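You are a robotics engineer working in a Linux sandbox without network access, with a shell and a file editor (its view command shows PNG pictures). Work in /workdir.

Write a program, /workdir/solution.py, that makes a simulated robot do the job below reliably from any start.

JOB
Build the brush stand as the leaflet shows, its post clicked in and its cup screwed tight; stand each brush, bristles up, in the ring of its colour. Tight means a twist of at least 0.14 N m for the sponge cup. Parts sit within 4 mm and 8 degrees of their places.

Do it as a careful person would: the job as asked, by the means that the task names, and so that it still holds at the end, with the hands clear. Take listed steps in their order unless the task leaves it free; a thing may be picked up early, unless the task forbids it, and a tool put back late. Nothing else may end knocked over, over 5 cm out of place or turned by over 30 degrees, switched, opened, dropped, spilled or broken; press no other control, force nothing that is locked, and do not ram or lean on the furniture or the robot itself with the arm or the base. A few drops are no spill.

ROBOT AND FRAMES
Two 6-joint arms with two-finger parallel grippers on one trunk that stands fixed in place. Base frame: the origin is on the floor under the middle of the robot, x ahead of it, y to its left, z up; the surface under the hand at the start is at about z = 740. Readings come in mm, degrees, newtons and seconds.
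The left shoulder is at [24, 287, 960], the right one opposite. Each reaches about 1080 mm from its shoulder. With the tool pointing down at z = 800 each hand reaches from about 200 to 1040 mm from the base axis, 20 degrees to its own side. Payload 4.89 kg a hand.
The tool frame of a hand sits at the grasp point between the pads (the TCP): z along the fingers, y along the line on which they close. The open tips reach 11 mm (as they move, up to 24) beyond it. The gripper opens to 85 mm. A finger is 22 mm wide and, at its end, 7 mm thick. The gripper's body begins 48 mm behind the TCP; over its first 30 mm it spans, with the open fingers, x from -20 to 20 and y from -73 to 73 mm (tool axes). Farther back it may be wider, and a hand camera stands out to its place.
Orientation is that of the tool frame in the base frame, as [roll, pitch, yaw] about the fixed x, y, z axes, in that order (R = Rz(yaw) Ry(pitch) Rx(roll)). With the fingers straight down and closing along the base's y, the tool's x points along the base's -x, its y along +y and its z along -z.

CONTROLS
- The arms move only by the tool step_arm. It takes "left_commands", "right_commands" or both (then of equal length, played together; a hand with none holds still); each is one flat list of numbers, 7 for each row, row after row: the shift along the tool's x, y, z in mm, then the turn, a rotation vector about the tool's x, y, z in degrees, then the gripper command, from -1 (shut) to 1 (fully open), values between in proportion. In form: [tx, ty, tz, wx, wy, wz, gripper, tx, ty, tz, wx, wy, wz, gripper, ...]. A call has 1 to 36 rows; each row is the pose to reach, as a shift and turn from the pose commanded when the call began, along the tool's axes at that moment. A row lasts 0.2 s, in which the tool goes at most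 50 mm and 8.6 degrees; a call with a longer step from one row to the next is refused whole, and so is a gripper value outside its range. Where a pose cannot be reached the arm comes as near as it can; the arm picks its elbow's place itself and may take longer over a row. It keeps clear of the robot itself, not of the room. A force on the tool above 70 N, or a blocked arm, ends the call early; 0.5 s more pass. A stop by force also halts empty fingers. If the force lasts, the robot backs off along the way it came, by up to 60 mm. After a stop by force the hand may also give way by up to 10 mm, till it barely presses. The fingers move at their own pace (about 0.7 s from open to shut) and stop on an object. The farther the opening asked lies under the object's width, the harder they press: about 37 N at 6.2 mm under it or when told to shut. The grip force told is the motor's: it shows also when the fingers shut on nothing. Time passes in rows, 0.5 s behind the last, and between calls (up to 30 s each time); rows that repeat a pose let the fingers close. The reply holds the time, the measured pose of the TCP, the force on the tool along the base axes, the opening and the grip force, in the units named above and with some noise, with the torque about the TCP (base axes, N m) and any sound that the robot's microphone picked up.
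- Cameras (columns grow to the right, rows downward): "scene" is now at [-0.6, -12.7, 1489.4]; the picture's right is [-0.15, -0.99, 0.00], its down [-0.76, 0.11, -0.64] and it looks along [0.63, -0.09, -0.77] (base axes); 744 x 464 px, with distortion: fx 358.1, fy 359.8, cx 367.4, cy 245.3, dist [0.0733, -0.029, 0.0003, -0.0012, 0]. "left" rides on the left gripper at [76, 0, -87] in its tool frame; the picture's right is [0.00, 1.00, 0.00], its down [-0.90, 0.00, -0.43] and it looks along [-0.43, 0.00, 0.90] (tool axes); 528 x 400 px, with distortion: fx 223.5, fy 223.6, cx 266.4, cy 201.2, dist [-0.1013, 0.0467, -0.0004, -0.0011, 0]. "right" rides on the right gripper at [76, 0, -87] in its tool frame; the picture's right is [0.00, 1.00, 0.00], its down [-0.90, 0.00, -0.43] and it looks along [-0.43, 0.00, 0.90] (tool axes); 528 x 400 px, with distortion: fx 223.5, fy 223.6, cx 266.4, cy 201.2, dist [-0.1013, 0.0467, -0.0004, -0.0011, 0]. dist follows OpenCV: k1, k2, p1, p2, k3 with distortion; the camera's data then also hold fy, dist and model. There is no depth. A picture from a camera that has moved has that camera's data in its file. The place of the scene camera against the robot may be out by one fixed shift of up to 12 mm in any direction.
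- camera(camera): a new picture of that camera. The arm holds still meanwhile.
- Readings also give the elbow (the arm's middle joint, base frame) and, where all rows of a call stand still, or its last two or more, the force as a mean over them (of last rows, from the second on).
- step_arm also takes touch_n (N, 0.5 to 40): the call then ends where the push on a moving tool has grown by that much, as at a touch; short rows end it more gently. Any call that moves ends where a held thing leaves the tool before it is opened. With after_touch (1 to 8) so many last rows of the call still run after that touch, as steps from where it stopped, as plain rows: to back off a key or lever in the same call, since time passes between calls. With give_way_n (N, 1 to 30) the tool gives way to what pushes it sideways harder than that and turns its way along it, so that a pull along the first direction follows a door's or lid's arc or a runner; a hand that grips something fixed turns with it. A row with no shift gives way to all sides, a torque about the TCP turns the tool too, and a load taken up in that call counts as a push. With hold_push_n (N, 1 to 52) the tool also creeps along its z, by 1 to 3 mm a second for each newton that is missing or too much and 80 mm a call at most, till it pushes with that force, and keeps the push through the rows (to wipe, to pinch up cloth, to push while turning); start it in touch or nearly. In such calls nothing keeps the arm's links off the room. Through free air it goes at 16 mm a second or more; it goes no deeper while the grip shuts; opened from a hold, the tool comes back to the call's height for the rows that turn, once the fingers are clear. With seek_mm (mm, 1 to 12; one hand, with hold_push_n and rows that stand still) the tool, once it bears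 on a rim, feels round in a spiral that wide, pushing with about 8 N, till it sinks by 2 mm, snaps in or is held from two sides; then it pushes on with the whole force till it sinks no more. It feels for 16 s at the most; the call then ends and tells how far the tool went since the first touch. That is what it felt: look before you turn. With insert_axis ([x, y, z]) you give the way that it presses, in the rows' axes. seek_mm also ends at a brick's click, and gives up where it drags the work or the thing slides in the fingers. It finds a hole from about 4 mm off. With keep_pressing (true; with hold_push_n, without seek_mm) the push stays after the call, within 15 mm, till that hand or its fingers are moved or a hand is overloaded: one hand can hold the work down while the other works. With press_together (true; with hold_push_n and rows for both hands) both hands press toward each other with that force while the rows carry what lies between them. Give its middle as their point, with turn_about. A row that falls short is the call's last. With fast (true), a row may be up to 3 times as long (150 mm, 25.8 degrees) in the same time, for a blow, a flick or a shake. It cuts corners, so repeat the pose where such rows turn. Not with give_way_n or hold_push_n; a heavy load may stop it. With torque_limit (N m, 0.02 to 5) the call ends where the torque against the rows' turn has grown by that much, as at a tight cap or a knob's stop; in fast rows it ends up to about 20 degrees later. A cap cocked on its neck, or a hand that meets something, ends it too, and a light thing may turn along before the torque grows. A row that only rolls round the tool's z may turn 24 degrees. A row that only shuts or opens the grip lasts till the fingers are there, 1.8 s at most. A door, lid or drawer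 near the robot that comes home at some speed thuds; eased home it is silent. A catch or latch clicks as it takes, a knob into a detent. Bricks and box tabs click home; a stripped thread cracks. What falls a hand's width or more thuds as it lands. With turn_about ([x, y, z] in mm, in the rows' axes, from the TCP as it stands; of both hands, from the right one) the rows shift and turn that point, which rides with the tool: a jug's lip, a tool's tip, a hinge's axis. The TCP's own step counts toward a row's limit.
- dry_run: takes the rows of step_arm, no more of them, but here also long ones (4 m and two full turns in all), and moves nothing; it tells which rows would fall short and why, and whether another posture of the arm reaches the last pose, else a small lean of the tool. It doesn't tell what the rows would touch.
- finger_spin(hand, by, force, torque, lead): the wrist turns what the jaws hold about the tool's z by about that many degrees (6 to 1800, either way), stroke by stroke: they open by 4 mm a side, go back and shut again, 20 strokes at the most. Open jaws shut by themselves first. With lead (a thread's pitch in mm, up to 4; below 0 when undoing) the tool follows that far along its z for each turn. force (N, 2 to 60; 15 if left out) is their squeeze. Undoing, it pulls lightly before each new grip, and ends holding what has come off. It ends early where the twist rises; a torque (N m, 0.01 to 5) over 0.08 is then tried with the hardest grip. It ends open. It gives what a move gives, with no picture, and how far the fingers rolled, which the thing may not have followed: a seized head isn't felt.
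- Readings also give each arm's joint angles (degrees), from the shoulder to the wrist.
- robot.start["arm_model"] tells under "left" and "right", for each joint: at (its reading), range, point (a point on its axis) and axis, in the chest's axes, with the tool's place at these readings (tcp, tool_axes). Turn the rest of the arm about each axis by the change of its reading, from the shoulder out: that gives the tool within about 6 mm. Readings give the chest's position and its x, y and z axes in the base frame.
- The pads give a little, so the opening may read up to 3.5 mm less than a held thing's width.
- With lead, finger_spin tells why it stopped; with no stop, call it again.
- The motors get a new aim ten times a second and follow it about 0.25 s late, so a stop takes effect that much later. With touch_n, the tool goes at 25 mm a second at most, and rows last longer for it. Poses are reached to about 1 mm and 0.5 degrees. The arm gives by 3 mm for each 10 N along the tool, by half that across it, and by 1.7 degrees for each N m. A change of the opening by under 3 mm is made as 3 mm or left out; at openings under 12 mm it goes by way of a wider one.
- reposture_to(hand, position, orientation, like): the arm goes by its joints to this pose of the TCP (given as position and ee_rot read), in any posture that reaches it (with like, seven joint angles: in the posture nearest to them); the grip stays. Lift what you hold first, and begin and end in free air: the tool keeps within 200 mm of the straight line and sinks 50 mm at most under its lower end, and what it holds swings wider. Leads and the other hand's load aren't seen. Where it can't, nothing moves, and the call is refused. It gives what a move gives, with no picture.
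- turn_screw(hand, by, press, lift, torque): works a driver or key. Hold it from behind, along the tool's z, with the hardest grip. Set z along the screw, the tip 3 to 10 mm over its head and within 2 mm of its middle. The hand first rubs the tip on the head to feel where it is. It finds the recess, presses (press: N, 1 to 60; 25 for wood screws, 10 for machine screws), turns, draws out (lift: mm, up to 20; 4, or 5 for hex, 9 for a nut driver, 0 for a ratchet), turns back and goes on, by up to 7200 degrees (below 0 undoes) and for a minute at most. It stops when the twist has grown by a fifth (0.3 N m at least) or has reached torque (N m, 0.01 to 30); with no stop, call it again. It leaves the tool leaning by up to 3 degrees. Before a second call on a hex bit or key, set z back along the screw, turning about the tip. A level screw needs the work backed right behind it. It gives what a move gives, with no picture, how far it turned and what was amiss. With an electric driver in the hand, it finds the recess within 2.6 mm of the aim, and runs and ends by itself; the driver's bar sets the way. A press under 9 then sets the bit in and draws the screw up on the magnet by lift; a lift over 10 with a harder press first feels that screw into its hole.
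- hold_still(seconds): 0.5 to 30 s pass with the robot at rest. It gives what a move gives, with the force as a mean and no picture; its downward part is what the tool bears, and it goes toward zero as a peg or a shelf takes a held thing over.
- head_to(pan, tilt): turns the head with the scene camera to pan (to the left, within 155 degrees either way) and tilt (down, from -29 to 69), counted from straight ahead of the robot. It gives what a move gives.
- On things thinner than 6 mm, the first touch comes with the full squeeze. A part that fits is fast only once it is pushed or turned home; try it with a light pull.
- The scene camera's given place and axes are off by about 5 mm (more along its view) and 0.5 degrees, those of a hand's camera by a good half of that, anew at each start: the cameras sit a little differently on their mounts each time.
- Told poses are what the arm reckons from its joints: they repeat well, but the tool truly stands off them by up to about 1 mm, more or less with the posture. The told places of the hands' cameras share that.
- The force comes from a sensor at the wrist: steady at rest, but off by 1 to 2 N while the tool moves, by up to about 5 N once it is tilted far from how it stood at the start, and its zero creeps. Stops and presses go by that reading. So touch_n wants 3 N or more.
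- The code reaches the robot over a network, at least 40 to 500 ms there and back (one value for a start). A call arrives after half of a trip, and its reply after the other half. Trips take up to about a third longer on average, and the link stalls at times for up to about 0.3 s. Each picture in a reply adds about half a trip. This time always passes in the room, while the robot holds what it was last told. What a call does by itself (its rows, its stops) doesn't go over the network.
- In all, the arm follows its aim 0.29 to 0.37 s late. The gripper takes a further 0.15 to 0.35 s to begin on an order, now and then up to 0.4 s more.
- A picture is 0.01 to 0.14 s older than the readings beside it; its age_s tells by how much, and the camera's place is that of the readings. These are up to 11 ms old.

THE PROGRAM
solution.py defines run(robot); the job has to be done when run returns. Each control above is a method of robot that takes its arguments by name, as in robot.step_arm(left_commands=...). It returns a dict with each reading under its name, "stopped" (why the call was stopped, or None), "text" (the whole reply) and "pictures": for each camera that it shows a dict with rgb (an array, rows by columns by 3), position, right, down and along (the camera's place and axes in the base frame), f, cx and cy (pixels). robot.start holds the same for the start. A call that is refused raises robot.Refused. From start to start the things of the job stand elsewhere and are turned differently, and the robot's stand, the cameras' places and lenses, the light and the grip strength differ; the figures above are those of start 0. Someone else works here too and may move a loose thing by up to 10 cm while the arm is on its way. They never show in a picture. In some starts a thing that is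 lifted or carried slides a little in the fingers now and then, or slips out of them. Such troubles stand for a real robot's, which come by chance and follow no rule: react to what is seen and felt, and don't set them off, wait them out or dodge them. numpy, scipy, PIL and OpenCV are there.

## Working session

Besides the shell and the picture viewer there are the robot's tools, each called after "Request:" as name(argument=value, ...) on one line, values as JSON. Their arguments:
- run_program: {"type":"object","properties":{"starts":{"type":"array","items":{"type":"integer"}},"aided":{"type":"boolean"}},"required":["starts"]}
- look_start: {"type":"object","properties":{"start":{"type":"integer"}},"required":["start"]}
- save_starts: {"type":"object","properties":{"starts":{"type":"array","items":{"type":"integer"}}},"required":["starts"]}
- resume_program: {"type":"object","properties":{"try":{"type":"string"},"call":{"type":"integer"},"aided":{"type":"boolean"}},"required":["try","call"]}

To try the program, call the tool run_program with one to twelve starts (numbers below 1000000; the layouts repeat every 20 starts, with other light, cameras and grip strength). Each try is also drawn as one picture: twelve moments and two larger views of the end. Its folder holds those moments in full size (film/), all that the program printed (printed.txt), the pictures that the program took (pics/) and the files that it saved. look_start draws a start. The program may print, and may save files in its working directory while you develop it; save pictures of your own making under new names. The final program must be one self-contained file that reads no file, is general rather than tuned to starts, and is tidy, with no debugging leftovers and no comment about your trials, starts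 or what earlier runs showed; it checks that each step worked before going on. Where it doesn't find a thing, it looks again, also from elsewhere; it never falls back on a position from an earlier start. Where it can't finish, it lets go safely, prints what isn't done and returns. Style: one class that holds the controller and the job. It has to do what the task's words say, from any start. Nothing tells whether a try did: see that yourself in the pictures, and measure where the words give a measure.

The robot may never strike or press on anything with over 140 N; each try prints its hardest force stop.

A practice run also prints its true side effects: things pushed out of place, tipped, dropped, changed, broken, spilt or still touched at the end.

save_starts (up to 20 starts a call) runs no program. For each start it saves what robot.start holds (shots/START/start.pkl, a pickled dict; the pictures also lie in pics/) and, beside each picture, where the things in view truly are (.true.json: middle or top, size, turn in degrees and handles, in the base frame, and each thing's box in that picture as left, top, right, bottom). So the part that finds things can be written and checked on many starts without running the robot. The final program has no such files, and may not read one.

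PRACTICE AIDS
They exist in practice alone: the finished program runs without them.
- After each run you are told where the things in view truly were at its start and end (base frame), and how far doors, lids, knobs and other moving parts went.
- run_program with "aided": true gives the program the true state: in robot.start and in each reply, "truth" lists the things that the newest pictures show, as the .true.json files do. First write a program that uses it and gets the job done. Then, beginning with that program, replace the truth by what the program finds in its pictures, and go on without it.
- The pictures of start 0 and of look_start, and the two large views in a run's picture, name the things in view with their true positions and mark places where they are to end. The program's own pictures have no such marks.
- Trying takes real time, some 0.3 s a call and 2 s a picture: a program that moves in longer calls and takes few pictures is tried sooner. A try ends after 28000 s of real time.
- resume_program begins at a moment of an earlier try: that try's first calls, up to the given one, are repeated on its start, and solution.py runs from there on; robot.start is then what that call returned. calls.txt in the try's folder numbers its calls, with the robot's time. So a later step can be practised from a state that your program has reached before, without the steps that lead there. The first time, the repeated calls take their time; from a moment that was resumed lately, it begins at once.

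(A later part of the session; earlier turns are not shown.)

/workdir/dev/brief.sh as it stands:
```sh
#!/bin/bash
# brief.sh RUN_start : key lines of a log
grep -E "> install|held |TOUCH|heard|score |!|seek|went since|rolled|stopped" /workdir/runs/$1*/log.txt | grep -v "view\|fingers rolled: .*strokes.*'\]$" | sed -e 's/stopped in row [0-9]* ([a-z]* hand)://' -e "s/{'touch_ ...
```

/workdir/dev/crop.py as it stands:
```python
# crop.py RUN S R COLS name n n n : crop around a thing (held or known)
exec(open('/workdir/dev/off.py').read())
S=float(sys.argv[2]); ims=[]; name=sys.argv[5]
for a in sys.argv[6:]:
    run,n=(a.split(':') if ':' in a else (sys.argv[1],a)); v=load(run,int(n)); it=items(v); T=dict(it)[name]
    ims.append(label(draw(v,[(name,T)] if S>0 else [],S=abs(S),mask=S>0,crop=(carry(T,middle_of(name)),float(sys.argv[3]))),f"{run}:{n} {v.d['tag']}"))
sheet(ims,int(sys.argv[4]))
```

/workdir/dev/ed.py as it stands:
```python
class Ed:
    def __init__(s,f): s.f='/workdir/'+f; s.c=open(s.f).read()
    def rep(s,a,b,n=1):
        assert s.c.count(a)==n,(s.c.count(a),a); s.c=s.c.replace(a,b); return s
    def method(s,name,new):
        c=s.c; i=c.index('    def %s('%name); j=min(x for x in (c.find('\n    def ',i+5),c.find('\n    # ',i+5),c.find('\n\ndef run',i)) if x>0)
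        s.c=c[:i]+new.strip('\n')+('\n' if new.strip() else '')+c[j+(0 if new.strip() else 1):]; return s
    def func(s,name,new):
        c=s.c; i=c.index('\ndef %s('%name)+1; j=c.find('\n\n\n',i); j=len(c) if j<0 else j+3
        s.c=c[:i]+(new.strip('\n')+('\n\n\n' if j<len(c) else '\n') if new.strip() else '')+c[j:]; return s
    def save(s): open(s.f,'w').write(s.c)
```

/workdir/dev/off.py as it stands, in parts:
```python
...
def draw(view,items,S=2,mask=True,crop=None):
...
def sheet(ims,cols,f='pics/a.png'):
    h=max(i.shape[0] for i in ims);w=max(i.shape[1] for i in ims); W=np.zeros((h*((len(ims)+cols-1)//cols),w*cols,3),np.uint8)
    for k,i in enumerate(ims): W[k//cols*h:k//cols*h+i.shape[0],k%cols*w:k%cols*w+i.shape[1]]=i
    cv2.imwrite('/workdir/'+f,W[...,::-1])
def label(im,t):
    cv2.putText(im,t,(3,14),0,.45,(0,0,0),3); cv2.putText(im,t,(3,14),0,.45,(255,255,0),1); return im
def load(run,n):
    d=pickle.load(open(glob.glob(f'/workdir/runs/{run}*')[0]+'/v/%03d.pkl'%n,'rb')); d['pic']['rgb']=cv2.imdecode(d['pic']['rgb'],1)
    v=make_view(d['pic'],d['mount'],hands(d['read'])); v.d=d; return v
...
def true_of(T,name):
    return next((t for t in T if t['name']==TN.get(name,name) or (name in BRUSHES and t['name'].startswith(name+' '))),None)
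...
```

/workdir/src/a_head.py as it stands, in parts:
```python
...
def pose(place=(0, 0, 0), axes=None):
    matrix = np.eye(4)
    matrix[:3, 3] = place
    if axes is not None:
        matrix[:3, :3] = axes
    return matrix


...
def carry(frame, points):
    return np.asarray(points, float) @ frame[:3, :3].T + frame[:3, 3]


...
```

Request:
run_program(starts=[0,1,8,17], aided=true)

```text
start 0: the program ran to its end; ended at 599 s after 325 calls; force stops 0; side effects: tidy buffing is still touched; picture: runs/014_start0/film.png
truly, at the start (base frame, mm): black sleeve middle [475.0, 265.0, 774.0], turned -143.0 degrees; guide disc middle [630.0, 183.0, 766.0], turned -90.0 degrees; gold sleeve middle [521.0, 113.0, 776.0], turned -90.0 degrees; blending egg middle [463.0, 113.0, 783.0], turned -90.0 degrees; pink powder brush middle [650.0, -292.0, 832.0], turned -86.0 degrees; teal crease brush middle [496.0, -242.0, 820.0], turned -86.0 degrees; red blush brush middle [571.0, -237.0, 828.0], turned -86.0 degrees; yellow shadow brush middle [504.0, -362.0, 818.0], turned -86.0 degrees; purple buffing brush middle [579.0, -357.0, 826.0], turned -86.0 degrees; green brow brush middle [575.0, -297.0, 816.0], turned -86.0 degrees; blue contour brush middle [654.0, -352.0, 828.0], turned -86.0 degrees; orange smudge brush middle [500.0, -302.0, 816.0], turned -86.0 degrees; white highlight brush middle [645.0, -232.0, 830.0], turned -86.0 degrees; gold post middle [525.0, 261.0, 805.0], turned -90.0 degrees; sponge cup middle [495.0, 178.0, 769.0], turned -90.0 degrees; brush block middle [574.0, -297.0, 758.0], turned -86.0 degrees
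truly, at the end (base frame, mm): black sleeve middle [573.0, -51.0, 780.0], turned -173.0 degrees; guide disc middle [577.0, -52.0, 808.0], turned -95.0 degrees; gold sleeve middle [574.0, -52.0, 838.0], turned -108.0 degrees; blending egg middle [575.0, -55.0, 906.0], turned -111.0 degrees; pink powder brush middle [650.0, -292.0, 832.0], turned -86.0 degrees; teal crease brush middle [496.0, -242.0, 820.0], turned -86.0 degrees; red blush brush middle [571.0, -237.0, 828.0], turned -86.0 degrees; yellow shadow brush middle [504.0, -362.0, 818.0], turned -86.0 degrees; purple buffing brush middle [636.0, -59.0, 842.0], turned -64.0 degrees; green brow brush middle [575.0, -297.0, 816.0], turned -86.0 degrees; blue contour brush middle [654.0, -351.0, 828.0], turned -86.0 degrees; orange smudge brush middle [500.0, -302.0, 816.0], turned -86.0 degrees; white highlight brush middle [645.0, -232.0, 830.0], turned -86.0 degrees; sponge cup middle [574.0, -54.0, 873.0], turned -75.0 degrees; marble foot middle [576.0, -50.0, 751.0], turned -90.0 degrees; brush stand leaflet middle [840.0, -38.0, 873.0], turned -88.0 degrees
the cup is not where it was; trying again
the purple does not go in; trying again
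~~~~~~~~~^^^^^
  File "solution.py", line 1260, in _experiment
    def _experiment(job): job.run()
                          ~~~~~~~^^
  File "solution.py", line 1190, in run
    self.recover(hand, name)
    ~~~~~~~~~~~~^^^^^^^^^^^^
  File "solution.py", line 1244, in outer
    r = inner(self, *a, **k)
  File "solution.py", line 1172, in recover
    raise RuntimeError("stuck")
RuntimeError: stuck

real 440 cpu 19

start 1: the program ran to its end; ended at 756 s after 429 calls; force stops 0; side effects: tidy blush is still touched; picture: runs/014_start1/film.png
truly, at the start (base frame, mm): black sleeve middle [446.0, 270.0, 774.0], turned 137.0 degrees; guide disc middle [634.0, 233.0, 766.0], turned -91.0 degrees; gold sleeve middle [495.0, 239.0, 776.0], turned 170.0 degrees; blending egg middle [466.0, 167.0, 783.0], turned -91.0 degrees; pink powder brush middle [620.0, -222.0, 832.0], turned -85.0 degrees; teal crease brush middle [465.0, -175.0, 820.0], turned -85.0 degrees; red blush brush middle [540.0, -169.0, 828.0], turned -85.0 degrees; yellow shadow brush middle [475.0, -294.0, 818.0], turned -85.0 degrees; purple buffing brush middle [550.0, -288.0, 826.0], turned -85.0 degrees; green brow brush middle [545.0, -228.0, 816.0], turned -85.0 degrees; blue contour brush middle [625.0, -282.0, 828.0], turned -85.0 degrees; orange smudge brush middle [470.0, -235.0, 816.0], turned -85.0 degrees; white highlight brush middle [615.0, -162.0, 830.0], turned -85.0 degrees; gold post middle [531.0, 313.0, 805.0], turned -91.0 degrees; sponge cup middle [440.0, 365.0, 758.0], turned 44.0 degrees; parts board middle [582.0, 234.0, 748.0], turned -91.0 degrees
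truly, at the end (base frame, mm): guide disc middle [573.0, 4.0, 810.0], turned -90.0 degrees; gold sleeve middle [567.0, 8.0, 840.0], turned 120.0 degrees; blending egg middle [564.0, 13.0, 906.0], turned -110.0 degrees; pink powder brush middle [620.0, -222.0, 832.0], turned -85.0 degrees; teal crease brush middle [465.0, -175.0, 820.0], turned -85.0 degrees; red blush brush middle [579.0, 64.0, 877.0], turned -27.0 degrees; yellow shadow brush middle [611.0, 46.0, 818.0], turned 178.0 degrees; purple buffing brush middle [626.0, 8.0, 826.0], turned -56.0 degrees; green brow brush middle [615.0, -32.0, 816.0], turned -38.0 degrees; blue contour brush middle [625.0, -282.0, 828.0], turned -85.0 degrees; orange smudge brush middle [470.0, -235.0, 816.0], turned -85.0 degrees; white highlight brush middle [615.0, -162.0, 830.0], turned -85.0 degrees; sponge cup middle [566.0, 10.0, 874.0], turned -100.0 degrees; marble foot middle [576.0, 0.0, 751.0], turned -90.0 degrees; parts board middle [582.0, 234.0, 748.0], turned -91.0 degrees; brush stand leaflet middle [842.0, 15.0, 873.0], turned -90.0 degrees
the red does not go in; trying again
~~~~~~~~~^^^^^
  File "solution.py", line 1260, in _experiment
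    def _experiment(job): job.run()
                          ~~~~~~~^^
  File "solution.py", line 1190, in run
    self.recover(hand, name)
    ~~~~~~~~~~~~^^^^^^^^^^^^
  File "solution.py", line 1244, in outer
    r = inner(self, *a, **k)
  File "solution.py", line 1172, in recover
    raise RuntimeError("stuck")
RuntimeError: stuck

real 557 cpu 27

start 8: the program ran to its end; ended at 189 s after 120 calls; force stops 0; side effects: none; picture: runs/014_start8/film.png
truly, at the start (base frame, mm): black sleeve middle [505.0, 274.0, 753.0], turned 90.0 degrees; guide disc middle [741.0, 231.0, 766.0], turned 93.0 degrees; gold sleeve middle [546.0, 186.0, 776.0], turned 102.0 degrees; blending egg middle [565.0, 341.0, 783.0], turned 167.0 degrees; pink powder brush middle [745.0, -249.0, 832.0], turned -91.0 degrees; teal crease brush middle [595.0, -187.0, 820.0], turned -91.0 degrees; red blush brush middle [670.0, -188.0, 828.0], turned -91.0 degrees; yellow shadow brush middle [594.0, -307.0, 818.0], turned -91.0 degrees; purple buffing brush middle [669.0, -308.0, 826.0], turned -91.0 degrees; green brow brush middle [670.0, -248.0, 816.0], turned -91.0 degrees; blue contour brush middle [744.0, -309.0, 828.0], turned -91.0 degrees; orange smudge brush middle [595.0, -247.0, 816.0], turned -91.0 degrees; white highlight brush middle [745.0, -189.0, 830.0], turned -91.0 degrees; gold post middle [625.0, 341.0, 805.0], turned -92.0 degrees; sponge cup middle [603.0, 239.0, 769.0], turned -11.0 degrees; brush block middle [669.0, -248.0, 758.0], turned -91.0 degrees
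truly, at the end (base frame, mm): black sleeve middle [505.0, 274.0, 753.0], turned 90.0 degrees; guide disc middle [741.0, 231.0, 766.0], turned 93.0 degrees; gold sleeve middle [546.0, 186.0, 776.0], turned 102.0 degrees; blending egg middle [565.0, 341.0, 783.0], turned 167.0 degrees; pink powder brush middle [745.0, -249.0, 832.0], turned -91.0 degrees; teal crease brush middle [595.0, -187.0, 820.0], turned -91.0 degrees; red blush brush middle [670.0, -188.0, 828.0], turned -91.0 degrees; yellow shadow brush middle [594.0, -307.0, 818.0], turned -91.0 degrees; purple buffing brush middle [669.0, -308.0, 826.0], turned -91.0 degrees; green brow brush middle [670.0, -248.0, 816.0], turned -91.0 degrees; blue contour brush middle [744.0, -309.0, 828.0], turned -91.0 degrees; orange smudge brush middle [595.0, -247.0, 816.0], turned -91.0 degrees; white highlight brush middle [745.0, -189.0, 830.0], turned -91.0 degrees; gold post middle [672.0, 0.0, 807.0], turned -90.0 degrees; sponge cup middle [603.0, 239.0, 769.0], turned -11.0 degrees; parts board middle [674.0, 261.0, 748.0], turned -92.0 degrees
there is no free way to take the black sleeve; trying again
there is no free way to take the black sleeve; trying again
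there is no free way to take the black sleeve; trying again
Traceback (most recent call last):
  File "solution.py", line 1264, in run
    try: _experiment(job)
         ~~~~~~~~~~~^^^^^
  File "solution.py", line 1260, in _experiment
    def _experiment(job): job.run()
                          ~~~~~~~^^
  File "solution.py", line 1192, in run
    raise RuntimeError(name)
RuntimeError: black sleeve

real 119 cpu 9

start 17: the program ran to its end; ended at 438 s after 559 calls; force stops 0; side effects: none; picture: runs/014_start17/film.png
truly, at the start (base frame, mm): black sleeve middle [416.0, 207.0, 774.0], turned 176.0 degrees; guide disc middle [528.0, 290.0, 766.0], turned -90.0 degrees; gold sleeve middle [406.0, 272.0, 776.0], turned -67.0 degrees; blending egg middle [295.0, 208.0, 758.0], turned 75.0 degrees; pink powder brush middle [553.0, -171.0, 832.0], turned -85.0 degrees; teal crease brush middle [398.0, -123.0, 820.0], turned -85.0 degrees; red blush brush middle [473.0, -117.0, 828.0], turned -85.0 degrees; yellow shadow brush middle [408.0, -243.0, 818.0], turned -85.0 degrees; purple buffing brush middle [483.0, -237.0, 826.0], turned -85.0 degrees; green brow brush middle [478.0, -177.0, 816.0], turned -85.0 degrees; blue contour brush middle [558.0, -231.0, 828.0], turned -85.0 degrees; orange smudge brush middle [403.0, -183.0, 816.0], turned -85.0 degrees; white highlight brush middle [548.0, -111.0, 830.0], turned -85.0 degrees; gold post middle [423.0, 368.0, 805.0], turned -90.0 degrees; sponge cup middle [342.0, 388.0, 769.0], turned 108.0 degrees; parts board middle [476.0, 290.0, 748.0], turned -90.0 degrees
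truly, at the end (base frame, mm): black sleeve middle [471.0, 50.0, 780.0], turned 172.0 degrees; guide disc middle [476.0, 50.0, 808.0], turned -90.0 degrees; gold sleeve middle [472.0, 49.0, 838.0], turned -97.0 degrees; blending egg middle [295.0, 208.0, 758.0], turned 75.0 degrees; pink powder brush middle [553.0, -171.0, 832.0], turned -85.0 degrees; teal crease brush middle [398.0, -123.0, 820.0], turned -85.0 degrees; red blush brush middle [473.0, -117.0, 828.0], turned -85.0 degrees; yellow shadow brush middle [408.0, -243.0, 818.0], turned -85.0 degrees; purple buffing brush middle [483.0, -237.0, 826.0], turned -85.0 degrees; green brow brush middle [478.0, -177.0, 816.0], turned -85.0 degrees; blue contour brush middle [558.0, -231.0, 828.0], turned -85.0 degrees; orange smudge brush middle [403.0, -183.0, 816.0], turned -85.0 degrees; white highlight brush middle [548.0, -111.0, 830.0], turned -85.0 degrees; sponge cup middle [472.0, 50.0, 872.0], turned 68.0 degrees; parts board middle [476.0, 290.0, 748.0], turned -90.0 degrees; brush block middle [478.0, -177.0, 758.0], turned -85.0 degrees
there is no free way to take the egg; trying again
there is no free way to take the egg; trying again
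there is no free way to take the egg; trying again
Traceback (most recent call last):
  File "solution.py", line 1264, in run
    try: _experiment(job)
         ~~~~~~~~~~~^^^^^
  File "solution.py", line 1260, in _experiment
    def _experiment(job): job.run()
                          ~~~~~~~^^
  File "solution.py", line 1192, in run
    raise RuntimeError(name)
RuntimeError: egg

real 335 cpu 20
```

```bash
cd /workdir && dev/brief.sh 014_start0 165; echo; dev/brief.sh 014_start1/ 165 2>/dev/null || true; ls runs | tail -4
```

```text
 43.3 > install left post
 83.5 held [ 0.3 0. 90.6] [ 0.2 -0. -57.3] post [571.7 -50.4 847.9] yaw -0.1 tilt 0.2 | err [-0.3 -0.4 -0.1] yaw 0.0 tilt 0
 91.7 . step l [572.6 -51. 837.8] [ 0. -0.3 0.5] F [0.1 0.3 0.5] g 13.9 37.0 t4 TOUCH 
 93.2 . step l [572.8 -50.2 836.6] [ 0. -0.2 0.3] F [-4.6 6.5 17.2] g 13.9 37.2 {'hold_push_n': 20} ['heard: snap']
 111.0 score 0.47
 111.0 > install left black sleeve
 148.4 held [-0.9 -0. 40.8] [ 0.3 0. -57.3] black sleeve [572.5 -51.2 909.9] yaw -30.1 tilt 0.1 | err [-0.5 -0.2 -0.1] yaw -82.0 tilt 0
 153.9 . step l [571.6 -51.1 891.5] [-29.8 -0.7 -0.2] F [ 0.3 0.3 -0.5] g 26.7 36.7 t4 TOUCH 
 162.5 score 0.72
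 162.5 > install left disc
 198.4 held [ 0.3 0. 31.3] [ -0. -0. -57.3] disc [575.3 -51.6 902.1] yaw -0.3 tilt 0.2 | err [ 0.3 -0.6 0.1] yaw 0.0 tilt 0
 207.1 . step l [572.2 -50.8 875.2] [-15.3 -0.1 -0. ] F [-0.4 2.4 -1.4] g 31.7 36.8 t4 TOUCH 
 210.3 . step l [572.5 -50.9 829.6] [-15.3 -0. -0.1] F [-0.4 0.7 1.8] g 31.7 37.1 t7 TOUCH 
 214.1 score 0.54
 214.1 > install left gold sleeve
 248.5 held [-0.1 -0. 37.8] [ 0.3 0. -57.3] gold sleeve [571.1 -52.4 912. ] yaw -15.2 tilt 0.1 | err [ 0.1 -0.4 0. ] yaw -15.0 tilt 0
 256.8 . step l [571.9 -51.4 888.9] [-30.3 -0.4 -0. ] F [-0.3 1. -0.5] g 26.1 36.9 t4 TOUCH 
 259.5 . step l [571.6 -50.6 856.1] [-30.3 -0.3 0. ] F [-0.2 0.4 1.5] g 26.1 37.4 t7 TOUCH 
 263.6 score 0.40
 263.6 > install left cup
 285.7 ! pick RuntimeError('the cup is not where it was')
 285.7 ! install RuntimeError('the cup is not where it was')
 288.3 > install left cup
 325.0 held [ 0. 0. 33.3] [ 0.3 -0. -57.3] cup [571.4 -51. 905.8] yaw -15.5 tilt 0.1 | err [ 0.4 -0. 0.8] yaw 15.0 tilt 0
 333.1 . step l [572.3 -50.6 895.8] [-30.5 -0.5 -0. ] F [-1.2 2.5 1. ] g 40.9 37.1 t4 TOUCH 
 387.4 . fing l [572.1 -50.4 895.4] [-30.4 -0.4 0. ] F [-0.6 -0.4 -0.3] g 60.4 0.0 {'hand': 'left', 'by': 720, 'force': 15, 'torque': 0.2, 'lead': 0.8} ['fingers rol
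 450.8 . fing l [572.1 -50.1 894.6] [-26.8 -0.3 0.3] F [-0.3 -0.7 -0.6] g 60.4 0.1 {'hand': 'left', 'by': 720, 'force': 15, 'torque': 0.2, 'lead': 0.8} the twist at 
 454.5 score 0.86
 454.5 > install left egg
 489.1 held [-0.1 -0. 35.9] [ 0.3 0. -57.3] egg [571.8 -51.5 937.6] yaw -15.2 tilt 0.0 | err [ 0.8 -0.5 0.6] yaw -16.0 tilt 0
 495.6 . step l [570.9 -51. 913.8] [-30.3 -0.3 0. ] F [-0.4 -0.3 -0.8] g 30.4 5.8 t4 TOUCH 
 499.6 score 0.87
 505.2 > install right purple
 528.5 held [65.7 0. 79.5] [-40.5 -0. -40.5] purple [630.9 -51.2 908.7] yaw 29.7 tilt 0.2 | err [-3.1 3.8 -0.3] yaw 34.0 tilt 0
 536.3 . step r [637.7 -59. 905.1] [119.7 44.8 -0.1] F [-1.2 1.1 2.3] g 18.2 36.4 t4 TOUCH 
 537.9 . step r [637.8 -59.2 903.9] [119.7 44.9 0. ] F [-1.3 1.2 0.2] g 18.2 37.1 t7 TOUCH ['heard: pop']
 540.8 . step r [637. -58.8 864.5] [119.7 44.8 -0. ] F [-1.2 1.3 1. ] g 18.2 36.9 t7 TOUCH 
 542.5 held [65.7 0. 79.5] [-40.5 -0. -40.5] purple [631.9 -50.5 909. ] yaw 30.1 tilt 0.3 | err [-3.1 3.5 0. ] yaw 33.0 tilt 0
 550.6 . step r [639.7 -62.4 899.3] [118.2 45.5 0.1] F [-1.5 1.3 2. ] g 18.2 36.4 t4 TOUCH 
 552.1 . step r [639. -62.9 898.5] [118.5 45.6 -0.4] F [-1.5 1.4 2.9] g 17.5 36.5 t7 TOUCH 
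 553.5 . step r [639.2 -62.4 898. ] [118.3 45.4 -0.1] F [-1.4 1.7 4.2] g 18.2 36.6 t7 TOUCH 
 559.4 . step r [638.6 -62.8 864.6] [117.7 44.9 0.7] F [-2.1 1.1 0.8] g 18.2 36.0 {'hold_push_n': 8, 'seek_mm': 4} it sank and bears again, or is held from two sides
 559.4 ["right joints allow a turn about the tool's z of: [290.0, -50.0]", 'the right tool went since the first touch: [-0.4, 0.0, -33.1]', ' it sank and bears again
 562.0 . step r [638.5 -62.6 864.6] [117.7 44.9 0.7] F [-1.6 1.1 0.8] g 18.2 36.7 t4 TOUCH 
 566.6 held [65.7 0. 79.5] [-40.5 -0. -40.5] purple [633.5 -54.3 909.5] yaw 28.2 tilt 0.1 | err [-2.5 3.7 -0.5] yaw 30.0 tilt 1
 572.0 . step r [638. -64.8 898.8] [116.5 45.1 -0.4] F [-1.6 1.5 -0.6] g 18.2 36.3 t4 TOUCH 
 574.7 . step r [637.6 -64.6 864.5] [116.5 45. -0.5] F [-1.1 1.9 1.7] g 18.2 36.5 t7 TOUCH 
 576.1 . step r [637.6 -65. 864.5] [116.4 45.1 -0.4] F [-1.7 1.7 0.9] g 18.2 36.3 t7 TOUCH 
 593.6 . step r [638.5 -65. 863.3] [114.9 45.2 0.4] F [-2.9 0.6 8.4] g 17.5 36.6 {'hold_push_n': 8, 'seek_mm': 4} 
 593.6 ["right joints allow a turn about the tool's z of: [290.0, -50.0]", 'the right tool went since the first touch: [0.6, 0.3, -1.1]']
 599.0 . step r [638.1 -64.8 863.4] [116. 45.2 0.1] F [-1.2 1.2 0.8] g 17.5 36.6 t4 TOUCH 
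 599.0 ! insert RuntimeError('the purple does not go in')
 599.0 ! install RuntimeError('the purple does not go in')
 599.0 ! recover RuntimeError('stuck')

014_start0
014_start1
014_start17
014_start8
```

View /workdir/runs/014_start1/film.png

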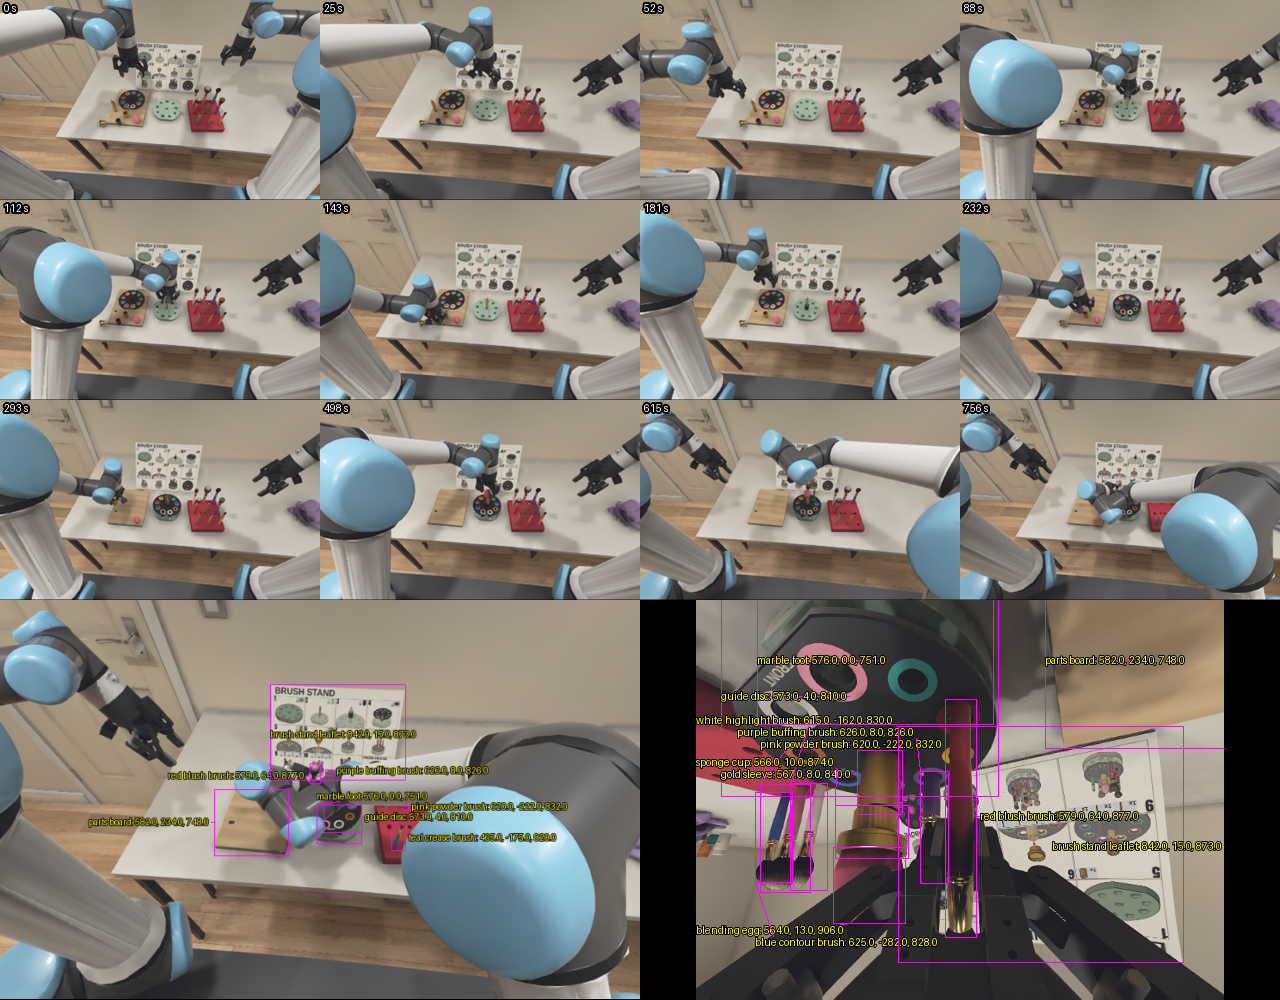

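```bash
cd /workdir && sed -i 's#runs/$1\*/log.txt#runs/$1/log.txt#' dev/brief.sh && dev/brief.sh 014_start1 150 | grep -v "\[\"" ; awk '/> install right purple/{p=1} p' runs/014_start0/log.txt | grep -v "view\|> meas" | head -36 | sed 's/  */ /g' | cut -c1-170
```

```text
 46.5 > install left post
 87.3 held [-0.4 -0. 90.7] [ -0. 0. -57.3] post [572.5 0.5 847.7] yaw -0.2 tilt 0.2 | err [ 0.5 0.5 -0.3] yaw 0.0 tilt 0
 94.3 . step l [572.1 -0.2 837.6] [-0.2 -0. 0.3] F [-0.3 0.1 0.9] g 13.9 21.9 t4 TOUCH 
 95.8 . step l [573.1 -0.1 835.6] [-0.2 0.2 0.3] F [-2.1 3.6 16.1] g 13.9 21.2 {'hold_push_n': 20} ['heard: snap']
 113.7 score 0.41
 113.7 > install left black sleeve
 149.6 held [ 0.1 -0. 40.9] [ 0. 0. -57.3] black sleeve [572.3 -0.9 910.8] yaw -30.4 tilt 0.2 | err [ 0.3 0.1 -0.2] yaw 196.0 tilt 0
 161.7 score 0.77
 161.7 > install left disc
 198.1 held [ 0.2 0. 31.4] [ 0. -0. -57.3] disc [576.1 -0.1 902. ] yaw -0.6 tilt 0.1 | err [ 0.1 -0.1 0. ] yaw 0.0 tilt 0
 206.0 . step l [572.6 -0.4 829.2] [-15.7 0.1 -0. ] F [-0.3 0. 0.1] g 31.6 21.8 t4 TOUCH 
 209.8 score 0.53
 209.8 > install left gold sleeve
 244.6 held [ 0.3 0. 38.3] [ -0. -0. -57.3] gold sleeve [572. -0.4 912.3] yaw -45.9 tilt 0.2 | err [-0. -0.4 -0.7] yaw 215.0 tilt 0
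 251.5 . step l [572.6 -0.4 855.8] [-30.8 0.2 0.1] F [-1.2 0.6 0.5] g 26.7 22.3 t4 TOUCH 
 255.5 score 0.32
 255.5 > install left cup
 300.3 . step l [644.3 272.7 785.1] [-2.1 44.8 -0.1] F [ 0.9 -0.7 1.5] g 40.9 21.7 t4 TOUCH 
 325.5 held [ 0.2 0. 33.1] [ -0.1 -0. -57.3] cup [572.3 -0.3 905.5] yaw -30.8 tilt 0.3 | err [ 0.3 -0.3 0.5] yaw -15.0 tilt 0
 330.7 . step l [571.9 0. 895.8] [-30.7 0.1 0.3] F [-0.3 1.6 0.5] g 40.3 22.3 t4 TOUCH 
 385.0 . fing l [572.5 -0. 894.1] [-30.9 -0.1 -0.3] F [-1. -0.3 -0.5] g 60.3 0.1 {'hand': 'left', 'by': 720, 'force': 15, 'torque': 0.2, 'lead': 0.8} 
 448.3 . fing l [572.3 0.2 892.3] [-22.3 0.1 -0.5] F [-0.4 0.5 -1.1] g 60.3 0.2 {'hand': 'left', 'by': 720, 'force': 15, 'torque': 0.2, 'lead': 0.8} t
 452.0 score 0.83
 452.0 > install left egg
 487.2 held [-0.1 0. 36. ] [ -0.1 -0. -57.3] egg [572.2 -0.6 937.9] yaw -15.5 tilt 0.3 | err [ 1.2 -0.6 -0.1] yaw -17.0 tilt 0
 499.6 score 0.88
 505.5 > install right purple
 528.9 held [66.2 -0. 79.1] [-40.5 0. -40.5] purple [632.7 -1. 909.5] yaw 29.0 tilt 0.2 | err [-0.3 1. -0.5] yaw 33.0 tilt 0
 537.7 . step r [637.1 -9.3 848.8] [119.5 45.2 -0.2] F [0.9 0. 2.1] g 18.0 21.6 t4 TOUCH 
 541.5 score 0.47
 541.5 > install right green
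 567.7 held [52.8 -0. 90.7] [-32.8 0. -47. ] green [618.6 -40.1 899. ] yaw 44.7 tilt 0.2 | err [ 0.6 -1.1 0. ] yaw 49.0 tilt 0
 576.4 . step r [622.3 -47.6 850.6] [119.6 35.1 -0.1] F [ 0.5 -0.5 1.2] g 11.9 22.1 t4 TOUCH 
 580.2 score 0.34
 580.2 > install right yellow
 618.8 held [61.3 0. 84.4] [-40.4 -0. -40.6] yellow [619.3 36.4 901.5] yaw -105.4 tilt 0.3 | err [ 0.3 -0.6 0.5] yaw 259.0 tilt 0
 629.2 . step r [610.5 50.9 849.2] [-60.1 44.9 -0.3] F [-0.6 -0.2 1.1] g 11.3 21.9 t4 TOUCH 
 633.2 score 0.39
 633.2 > install right red
 659.9 held [66.5 -0. 79.6] [-40.6 0. -40.4] red [583.3 58.1 911.1] yaw 44.3 tilt 0.2 | err [ 3.3 -1.9 0.1] yaw 49.0 tilt 0
 667.8 . step r [574.7 62.1 905.2] [-30.4 45. -0.2] F [-0.4 0.4 0.5] g 15.1 21.9 t4 TOUCH ['heard: pop']
 670.9 . step r [575.3 62. 865. ] [-30.5 45.3 -0.2] F [-1.3 0.1 1.7] g 14.8 21.8 t7 TOUCH 
 672.3 . step r [575.5 61.8 864.3] [-30.3 45.1 0.1] F [-1.3 0. 0.5] g 15.1 21.8 t7 TOUCH 
 674.0 held [66.5 -0. 79.6] [-40.6 0. -40.4] red [583. 57.7 911.9] yaw 44.6 tilt 0.1 | err [ 4. -2.3 -0.1] yaw 55.0 tilt 1
 679.2 . step r [570.8 63.4 901.7] [-27. 45.1 0.1] F [-0.9 -0.2 1.6] g 14.8 22.1 t4 TOUCH 
 680.7 . step r [571.1 63.5 900.5] [-27.1 45.2 0.2] F [-0.2 -0.1 2.3] g 14.8 21.6 t7 TOUCH 
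 682.2 . step r [571. 62.8 899.9] [-27.4 45.1 0.6] F [0.4 1.5 3.4] g 14.8 22.1 t7 TOUCH 
 699.7 . step r [567.5 62.9 895.4] [-27.2 45.5 0.8] F [2.2 0.9 9.1] g 14.8 21.8 {'hold_push_n': 8, 'seek_mm': 4} 
 712.5 . step r [567.2 63.3 896.6] [-26.8 45. 0.3] F [0. 1. 2.5] g 14.8 21.8 t4 TOUCH 
 715.5 held [66.5 -0. 79.6] [-40.6 0. -40.4] red [579.1 59.1 911.6] yaw 48.2 tilt 0.1 | err [ 3.1 -1.9 -4.4] yaw 64.0 tilt 5
 723.9 . step r [569.9 65.1 897.3] [-27.9 45. 0.2] F [-0.2 -0.1 2.4] g 14.8 21.6 t4 TOUCH 
 725.4 . step r [570.2 64.9 895.5] [-27.8 45. 0.1] F [-0.6 -0.5 2. ] g 14.8 22.0 t7 TOUCH 
 727.0 . step r [570.7 64.8 894.5] [-28. 45. 0.3] F [-0.3 0.4 2.8] g 14.8 21.2 t7 TOUCH 
 744.5 . step r [573.2 67.2 889. ] [-27.6 45.1 -0.3] F [-0.7 -0.6 8.8] g 14.8 22.1 {'hold_push_n': 8, 'seek_mm': 4} 
 755.6 . step r [573.2 67.1 889.7] [-27.6 45. -0.2] F [-0.4 0. 2.6] g 14.8 21.7 t4 TOUCH 
 755.6 ! insert RuntimeError('the red does not go in')
 755.6 ! install RuntimeError('the red does not go in')
 755.6 ! recover RuntimeError('stuck')
 505.2 > install right purple
 505.2 > pick right purple
 505.2 > choose_grasp right purple
 505.2 [(np.float64(0.09), array([90., 45., 0.]), 40.0), (np.float64(0.1), array([119.7, 45. , 0. ]), 40.0)]
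 505.2 < choose_grasp cpu 1.4
 509.2 . step r [ 577.6 -414.5 1020.4] [90. 45. -0.1] F [0. 1.1 0.3] g 39.6 0.1 
 511.1 . step r [ 577.4 -414.2 894.5] [90. 45.1 0. ] F [-0.2 1. 0.8] g 39.6 0.1 
 511.1 < measure True cpu 0.0 purple [ 578.5 -353.3 825.5] yaw 0.0 tilt 0.0 | err [-0.5 3.7 -0.5] yaw 4.0 tilt 0
 514.2 . step r [ 578.8 -385.4 869.7] [90. 45.1 0. ] F [0.2 0.7 0.7] g 39.6 0.1 {'touch_n': 5} 
 514.2 < measure True cpu 0.0 purple [ 578.3 -351.2 825.5] yaw 0.0 tilt 0.0 | err [-0.7 5.8 -0.5] yaw 4.0 tilt 0
 517.2 . step r [ 578.1 -361.3 848.7] [90. 45. -0.] F [-0.1 0.9 0.6] g 39.6 0.0 {'touch_n': 5} 
 517.2 < measure True cpu 0.0 purple [ 578.3 -351.6 825.5] yaw 0.0 tilt 0.0 | err [-0.7 5.4 -0.5] yaw 4.0 tilt 0
 519.5 . step r [ 578.1 -361.5 848.8] [90. 45.1 0. ] F [-0.3 0.9 0.5] g 18.2 36.7 
 521.6 . step r [ 578. -361.5 864.4] [90. 45. 0.] F [0.2 1.1 0. ] g 18.2 36.2 {'touch_n': 5} 
 521.6 < pick cpu 1.6
 521.6 > insert right purple
 523.8 . step r [ 578. -361.8 1032.5] [90. 45.1 0. ] F [-0.2 0.8 0.2] g 18.2 37.1 
 526.6 . step r [ 636.1 -60. 1031.5] [119.4 45.1 0.3] F [-1.5 0.6 -0.1] g 18.2 36.9 
 528.5 . step r [635.7 -59.6 931.9] [119.7 44.8 -0. ] F [-1.3 1.1 0.4] g 18.2 37.1 
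 528.5 > check_stand right
 528.5 < measure True cpu 0.1 disc [576.3 -50.9 808. ] yaw -0.2 tilt 0.0 | err [0.3 0.1 0. ] yaw 0.0 tilt 0
 528.5 < check_stand cpu 0.1 
 foot [576.3 -50.9 751. ] yaw -0.2 tilt 0.0 | err [ 0.3 -0.9 0. ] yaw 0.0 tilt 0 
 disc [576.3 -50.9 808. ] yaw -0.2 tilt 0.0 | err [0.3 0.1 0. ] yaw 0.0 tilt 0
 528.5 > check_grip right
 528.5 held [65.7 0. 79.5] [-40.5 -0. -40.5] purple [630.9 -51.2 908.7] yaw 29.7 tilt 0.2 | err [-3.1 3.8 -0.3] yaw 34.0 tilt 0
 528.5 fit [67. -0. 78.2] [-41.1 0. -40. ] scores 0.52 0.48
 528.5 < check_grip cpu 0.1
 531.7 . step r [637.5 -60. 915. ] [119.7 44.8 -0. ] F [-1.2 1.3 0.5] g 18.2 36.7 
 533.2 . step r [636.6 -59.8 912.6] [119.7 44.8 -0. ] F [-1. 1.4 0.6] g 18.2 36.8 
 534.7 . step r [637.7 -59. 911. ] [119.7 44.8 -0. ] F [-1.4 0.9 0.6] g 18.2 36.8 
 536.3 . step r [637.7 -59. 905.1] [119.7 44.8 -0.1] F [-1.2 1.1 2.3] g 18.2 36.4 {'touch_n': 4} stopped in row 4 (right hand): TOUCH 
 537.9 . step r [637.8 -59.2 903.9] [119.7 44.9 0. ] F [-1.3 1.2 0.2] g 18.2 37.1 {'touch_n': 7} stopped in row 3 (right hand): TOUCH ['heard: pop']
 540.8 . step r [637. -58.8 864.5] [119.7 44.8 -0. ] F [-1.2 1.3 1. ] g 18.2 36.9 {'touch_n': 7} stopped in row 11 (right hand): TOUCH 
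 542.5 . step r [636.9 -58.9 932.2] [119.8 45.1 0.4] F [-1.1 0.9 -0.4] g 18.2 37.0 
 542.5 > check_stand right
```

```bash
cd /workdir
grep -A3 "> check_grip right" runs/014_start1/log.txt | grep "view.*right" | head -5;  grep -A3 "> check_grip right" runs/014_start0/log.txt | grep "view.*right" | head -1
```

```text
 528.9     * view 84 right
 567.7     * view 92 right
 618.8     * view 100 right
 659.9     * view 108 right
 674.0     * view 111 right
 528.5     * view 86 right
```

```bash
cd /workdir && python3 - <<'E'
exec(open('/workdir/dev/off.py').read())
ims=[]
for run,n,name in (('014_start1',84,'purple'),('014_start1',92,'green'),('014_start1',100,'yellow'),('014_start1',108,'red'),('014_start0',82,'purple'),('014_start0',84,'purple')):
    v=load(run+'/',n); t=true_of(list(v.d['truth'].values()),name)
    T=pose((t['centre'][0],t['centre'][1],t['centre'][2]-t['size'][2]/2))
    im=draw(v,[(name,T)],S=3,mask=False,crop=(carry(T,55*Z),110))[:,200:460]
    ims.append(label(im.copy(),f'{n} {name}'))
sheet(ims,6)
E
```

```text
Traceback (most recent call last):
  File "<stdin>", line 4, in <module>
  File "<string>", line 25, in load
NotADirectoryError: [Errno 20] Not a directory: '/workdir/runs/014_start1/end.pkl/v/084.pkl'
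```

View /workdir/pics/a.png

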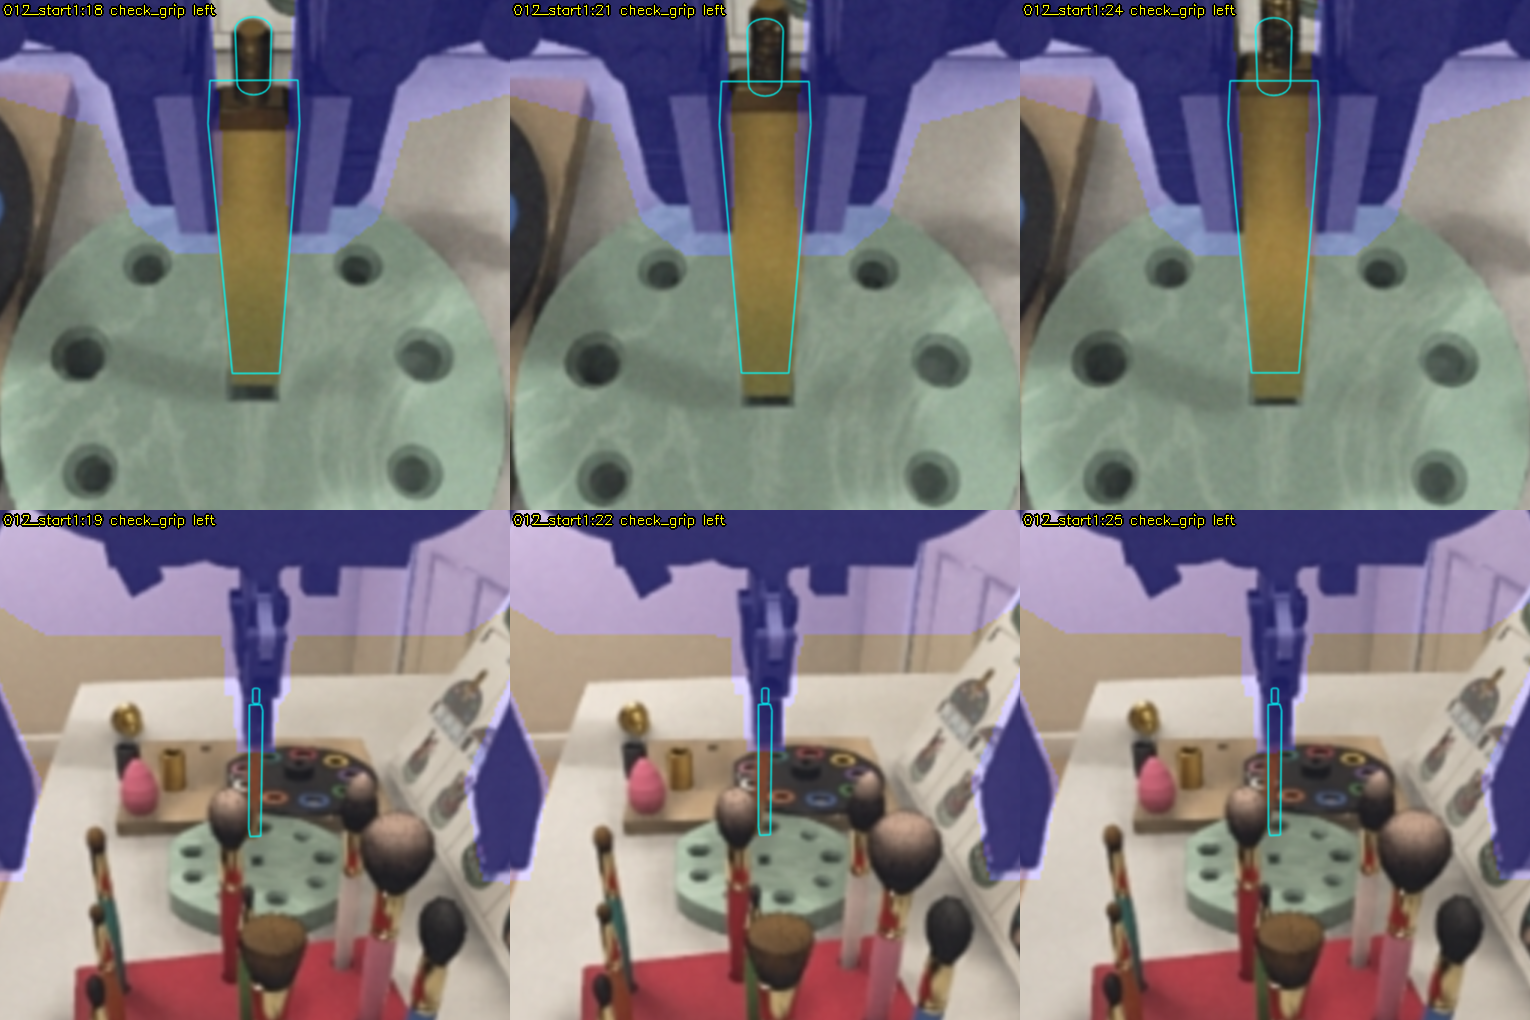

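```bash
cd /workdir && sed -i "s#glob.glob(f'/workdir/runs/{run}\*')\[0\]#sorted(glob.glob(f'/workdir/runs/{run}*'))[0]#" dev/off.py && python3 - <<'E'
exec(open('/workdir/dev/off.py').read())
ims=[]
for run,n,name in (('014_start1',84,'purple'),('014_start1',92,'green'),('014_start1',100,'yellow'),('014_start1',108,'red'),('014_start0',82,'purple'),('014_start0',84,'purple')):
    v=load(run,n); t=true_of(list(v.d['truth'].values()),name)
    T=pose((t['centre'][0],t['centre'][1],t['centre'][2]-t['size'][2]/2))
    im=draw(v,[(name,T)],S=3,mask=False,crop=(carry(T,55*Z),120))[:,230:490]
    ims.append(label(im.copy(),f'{n} {name}'))
sheet(ims,6)
E
```

```text
(no output)
```

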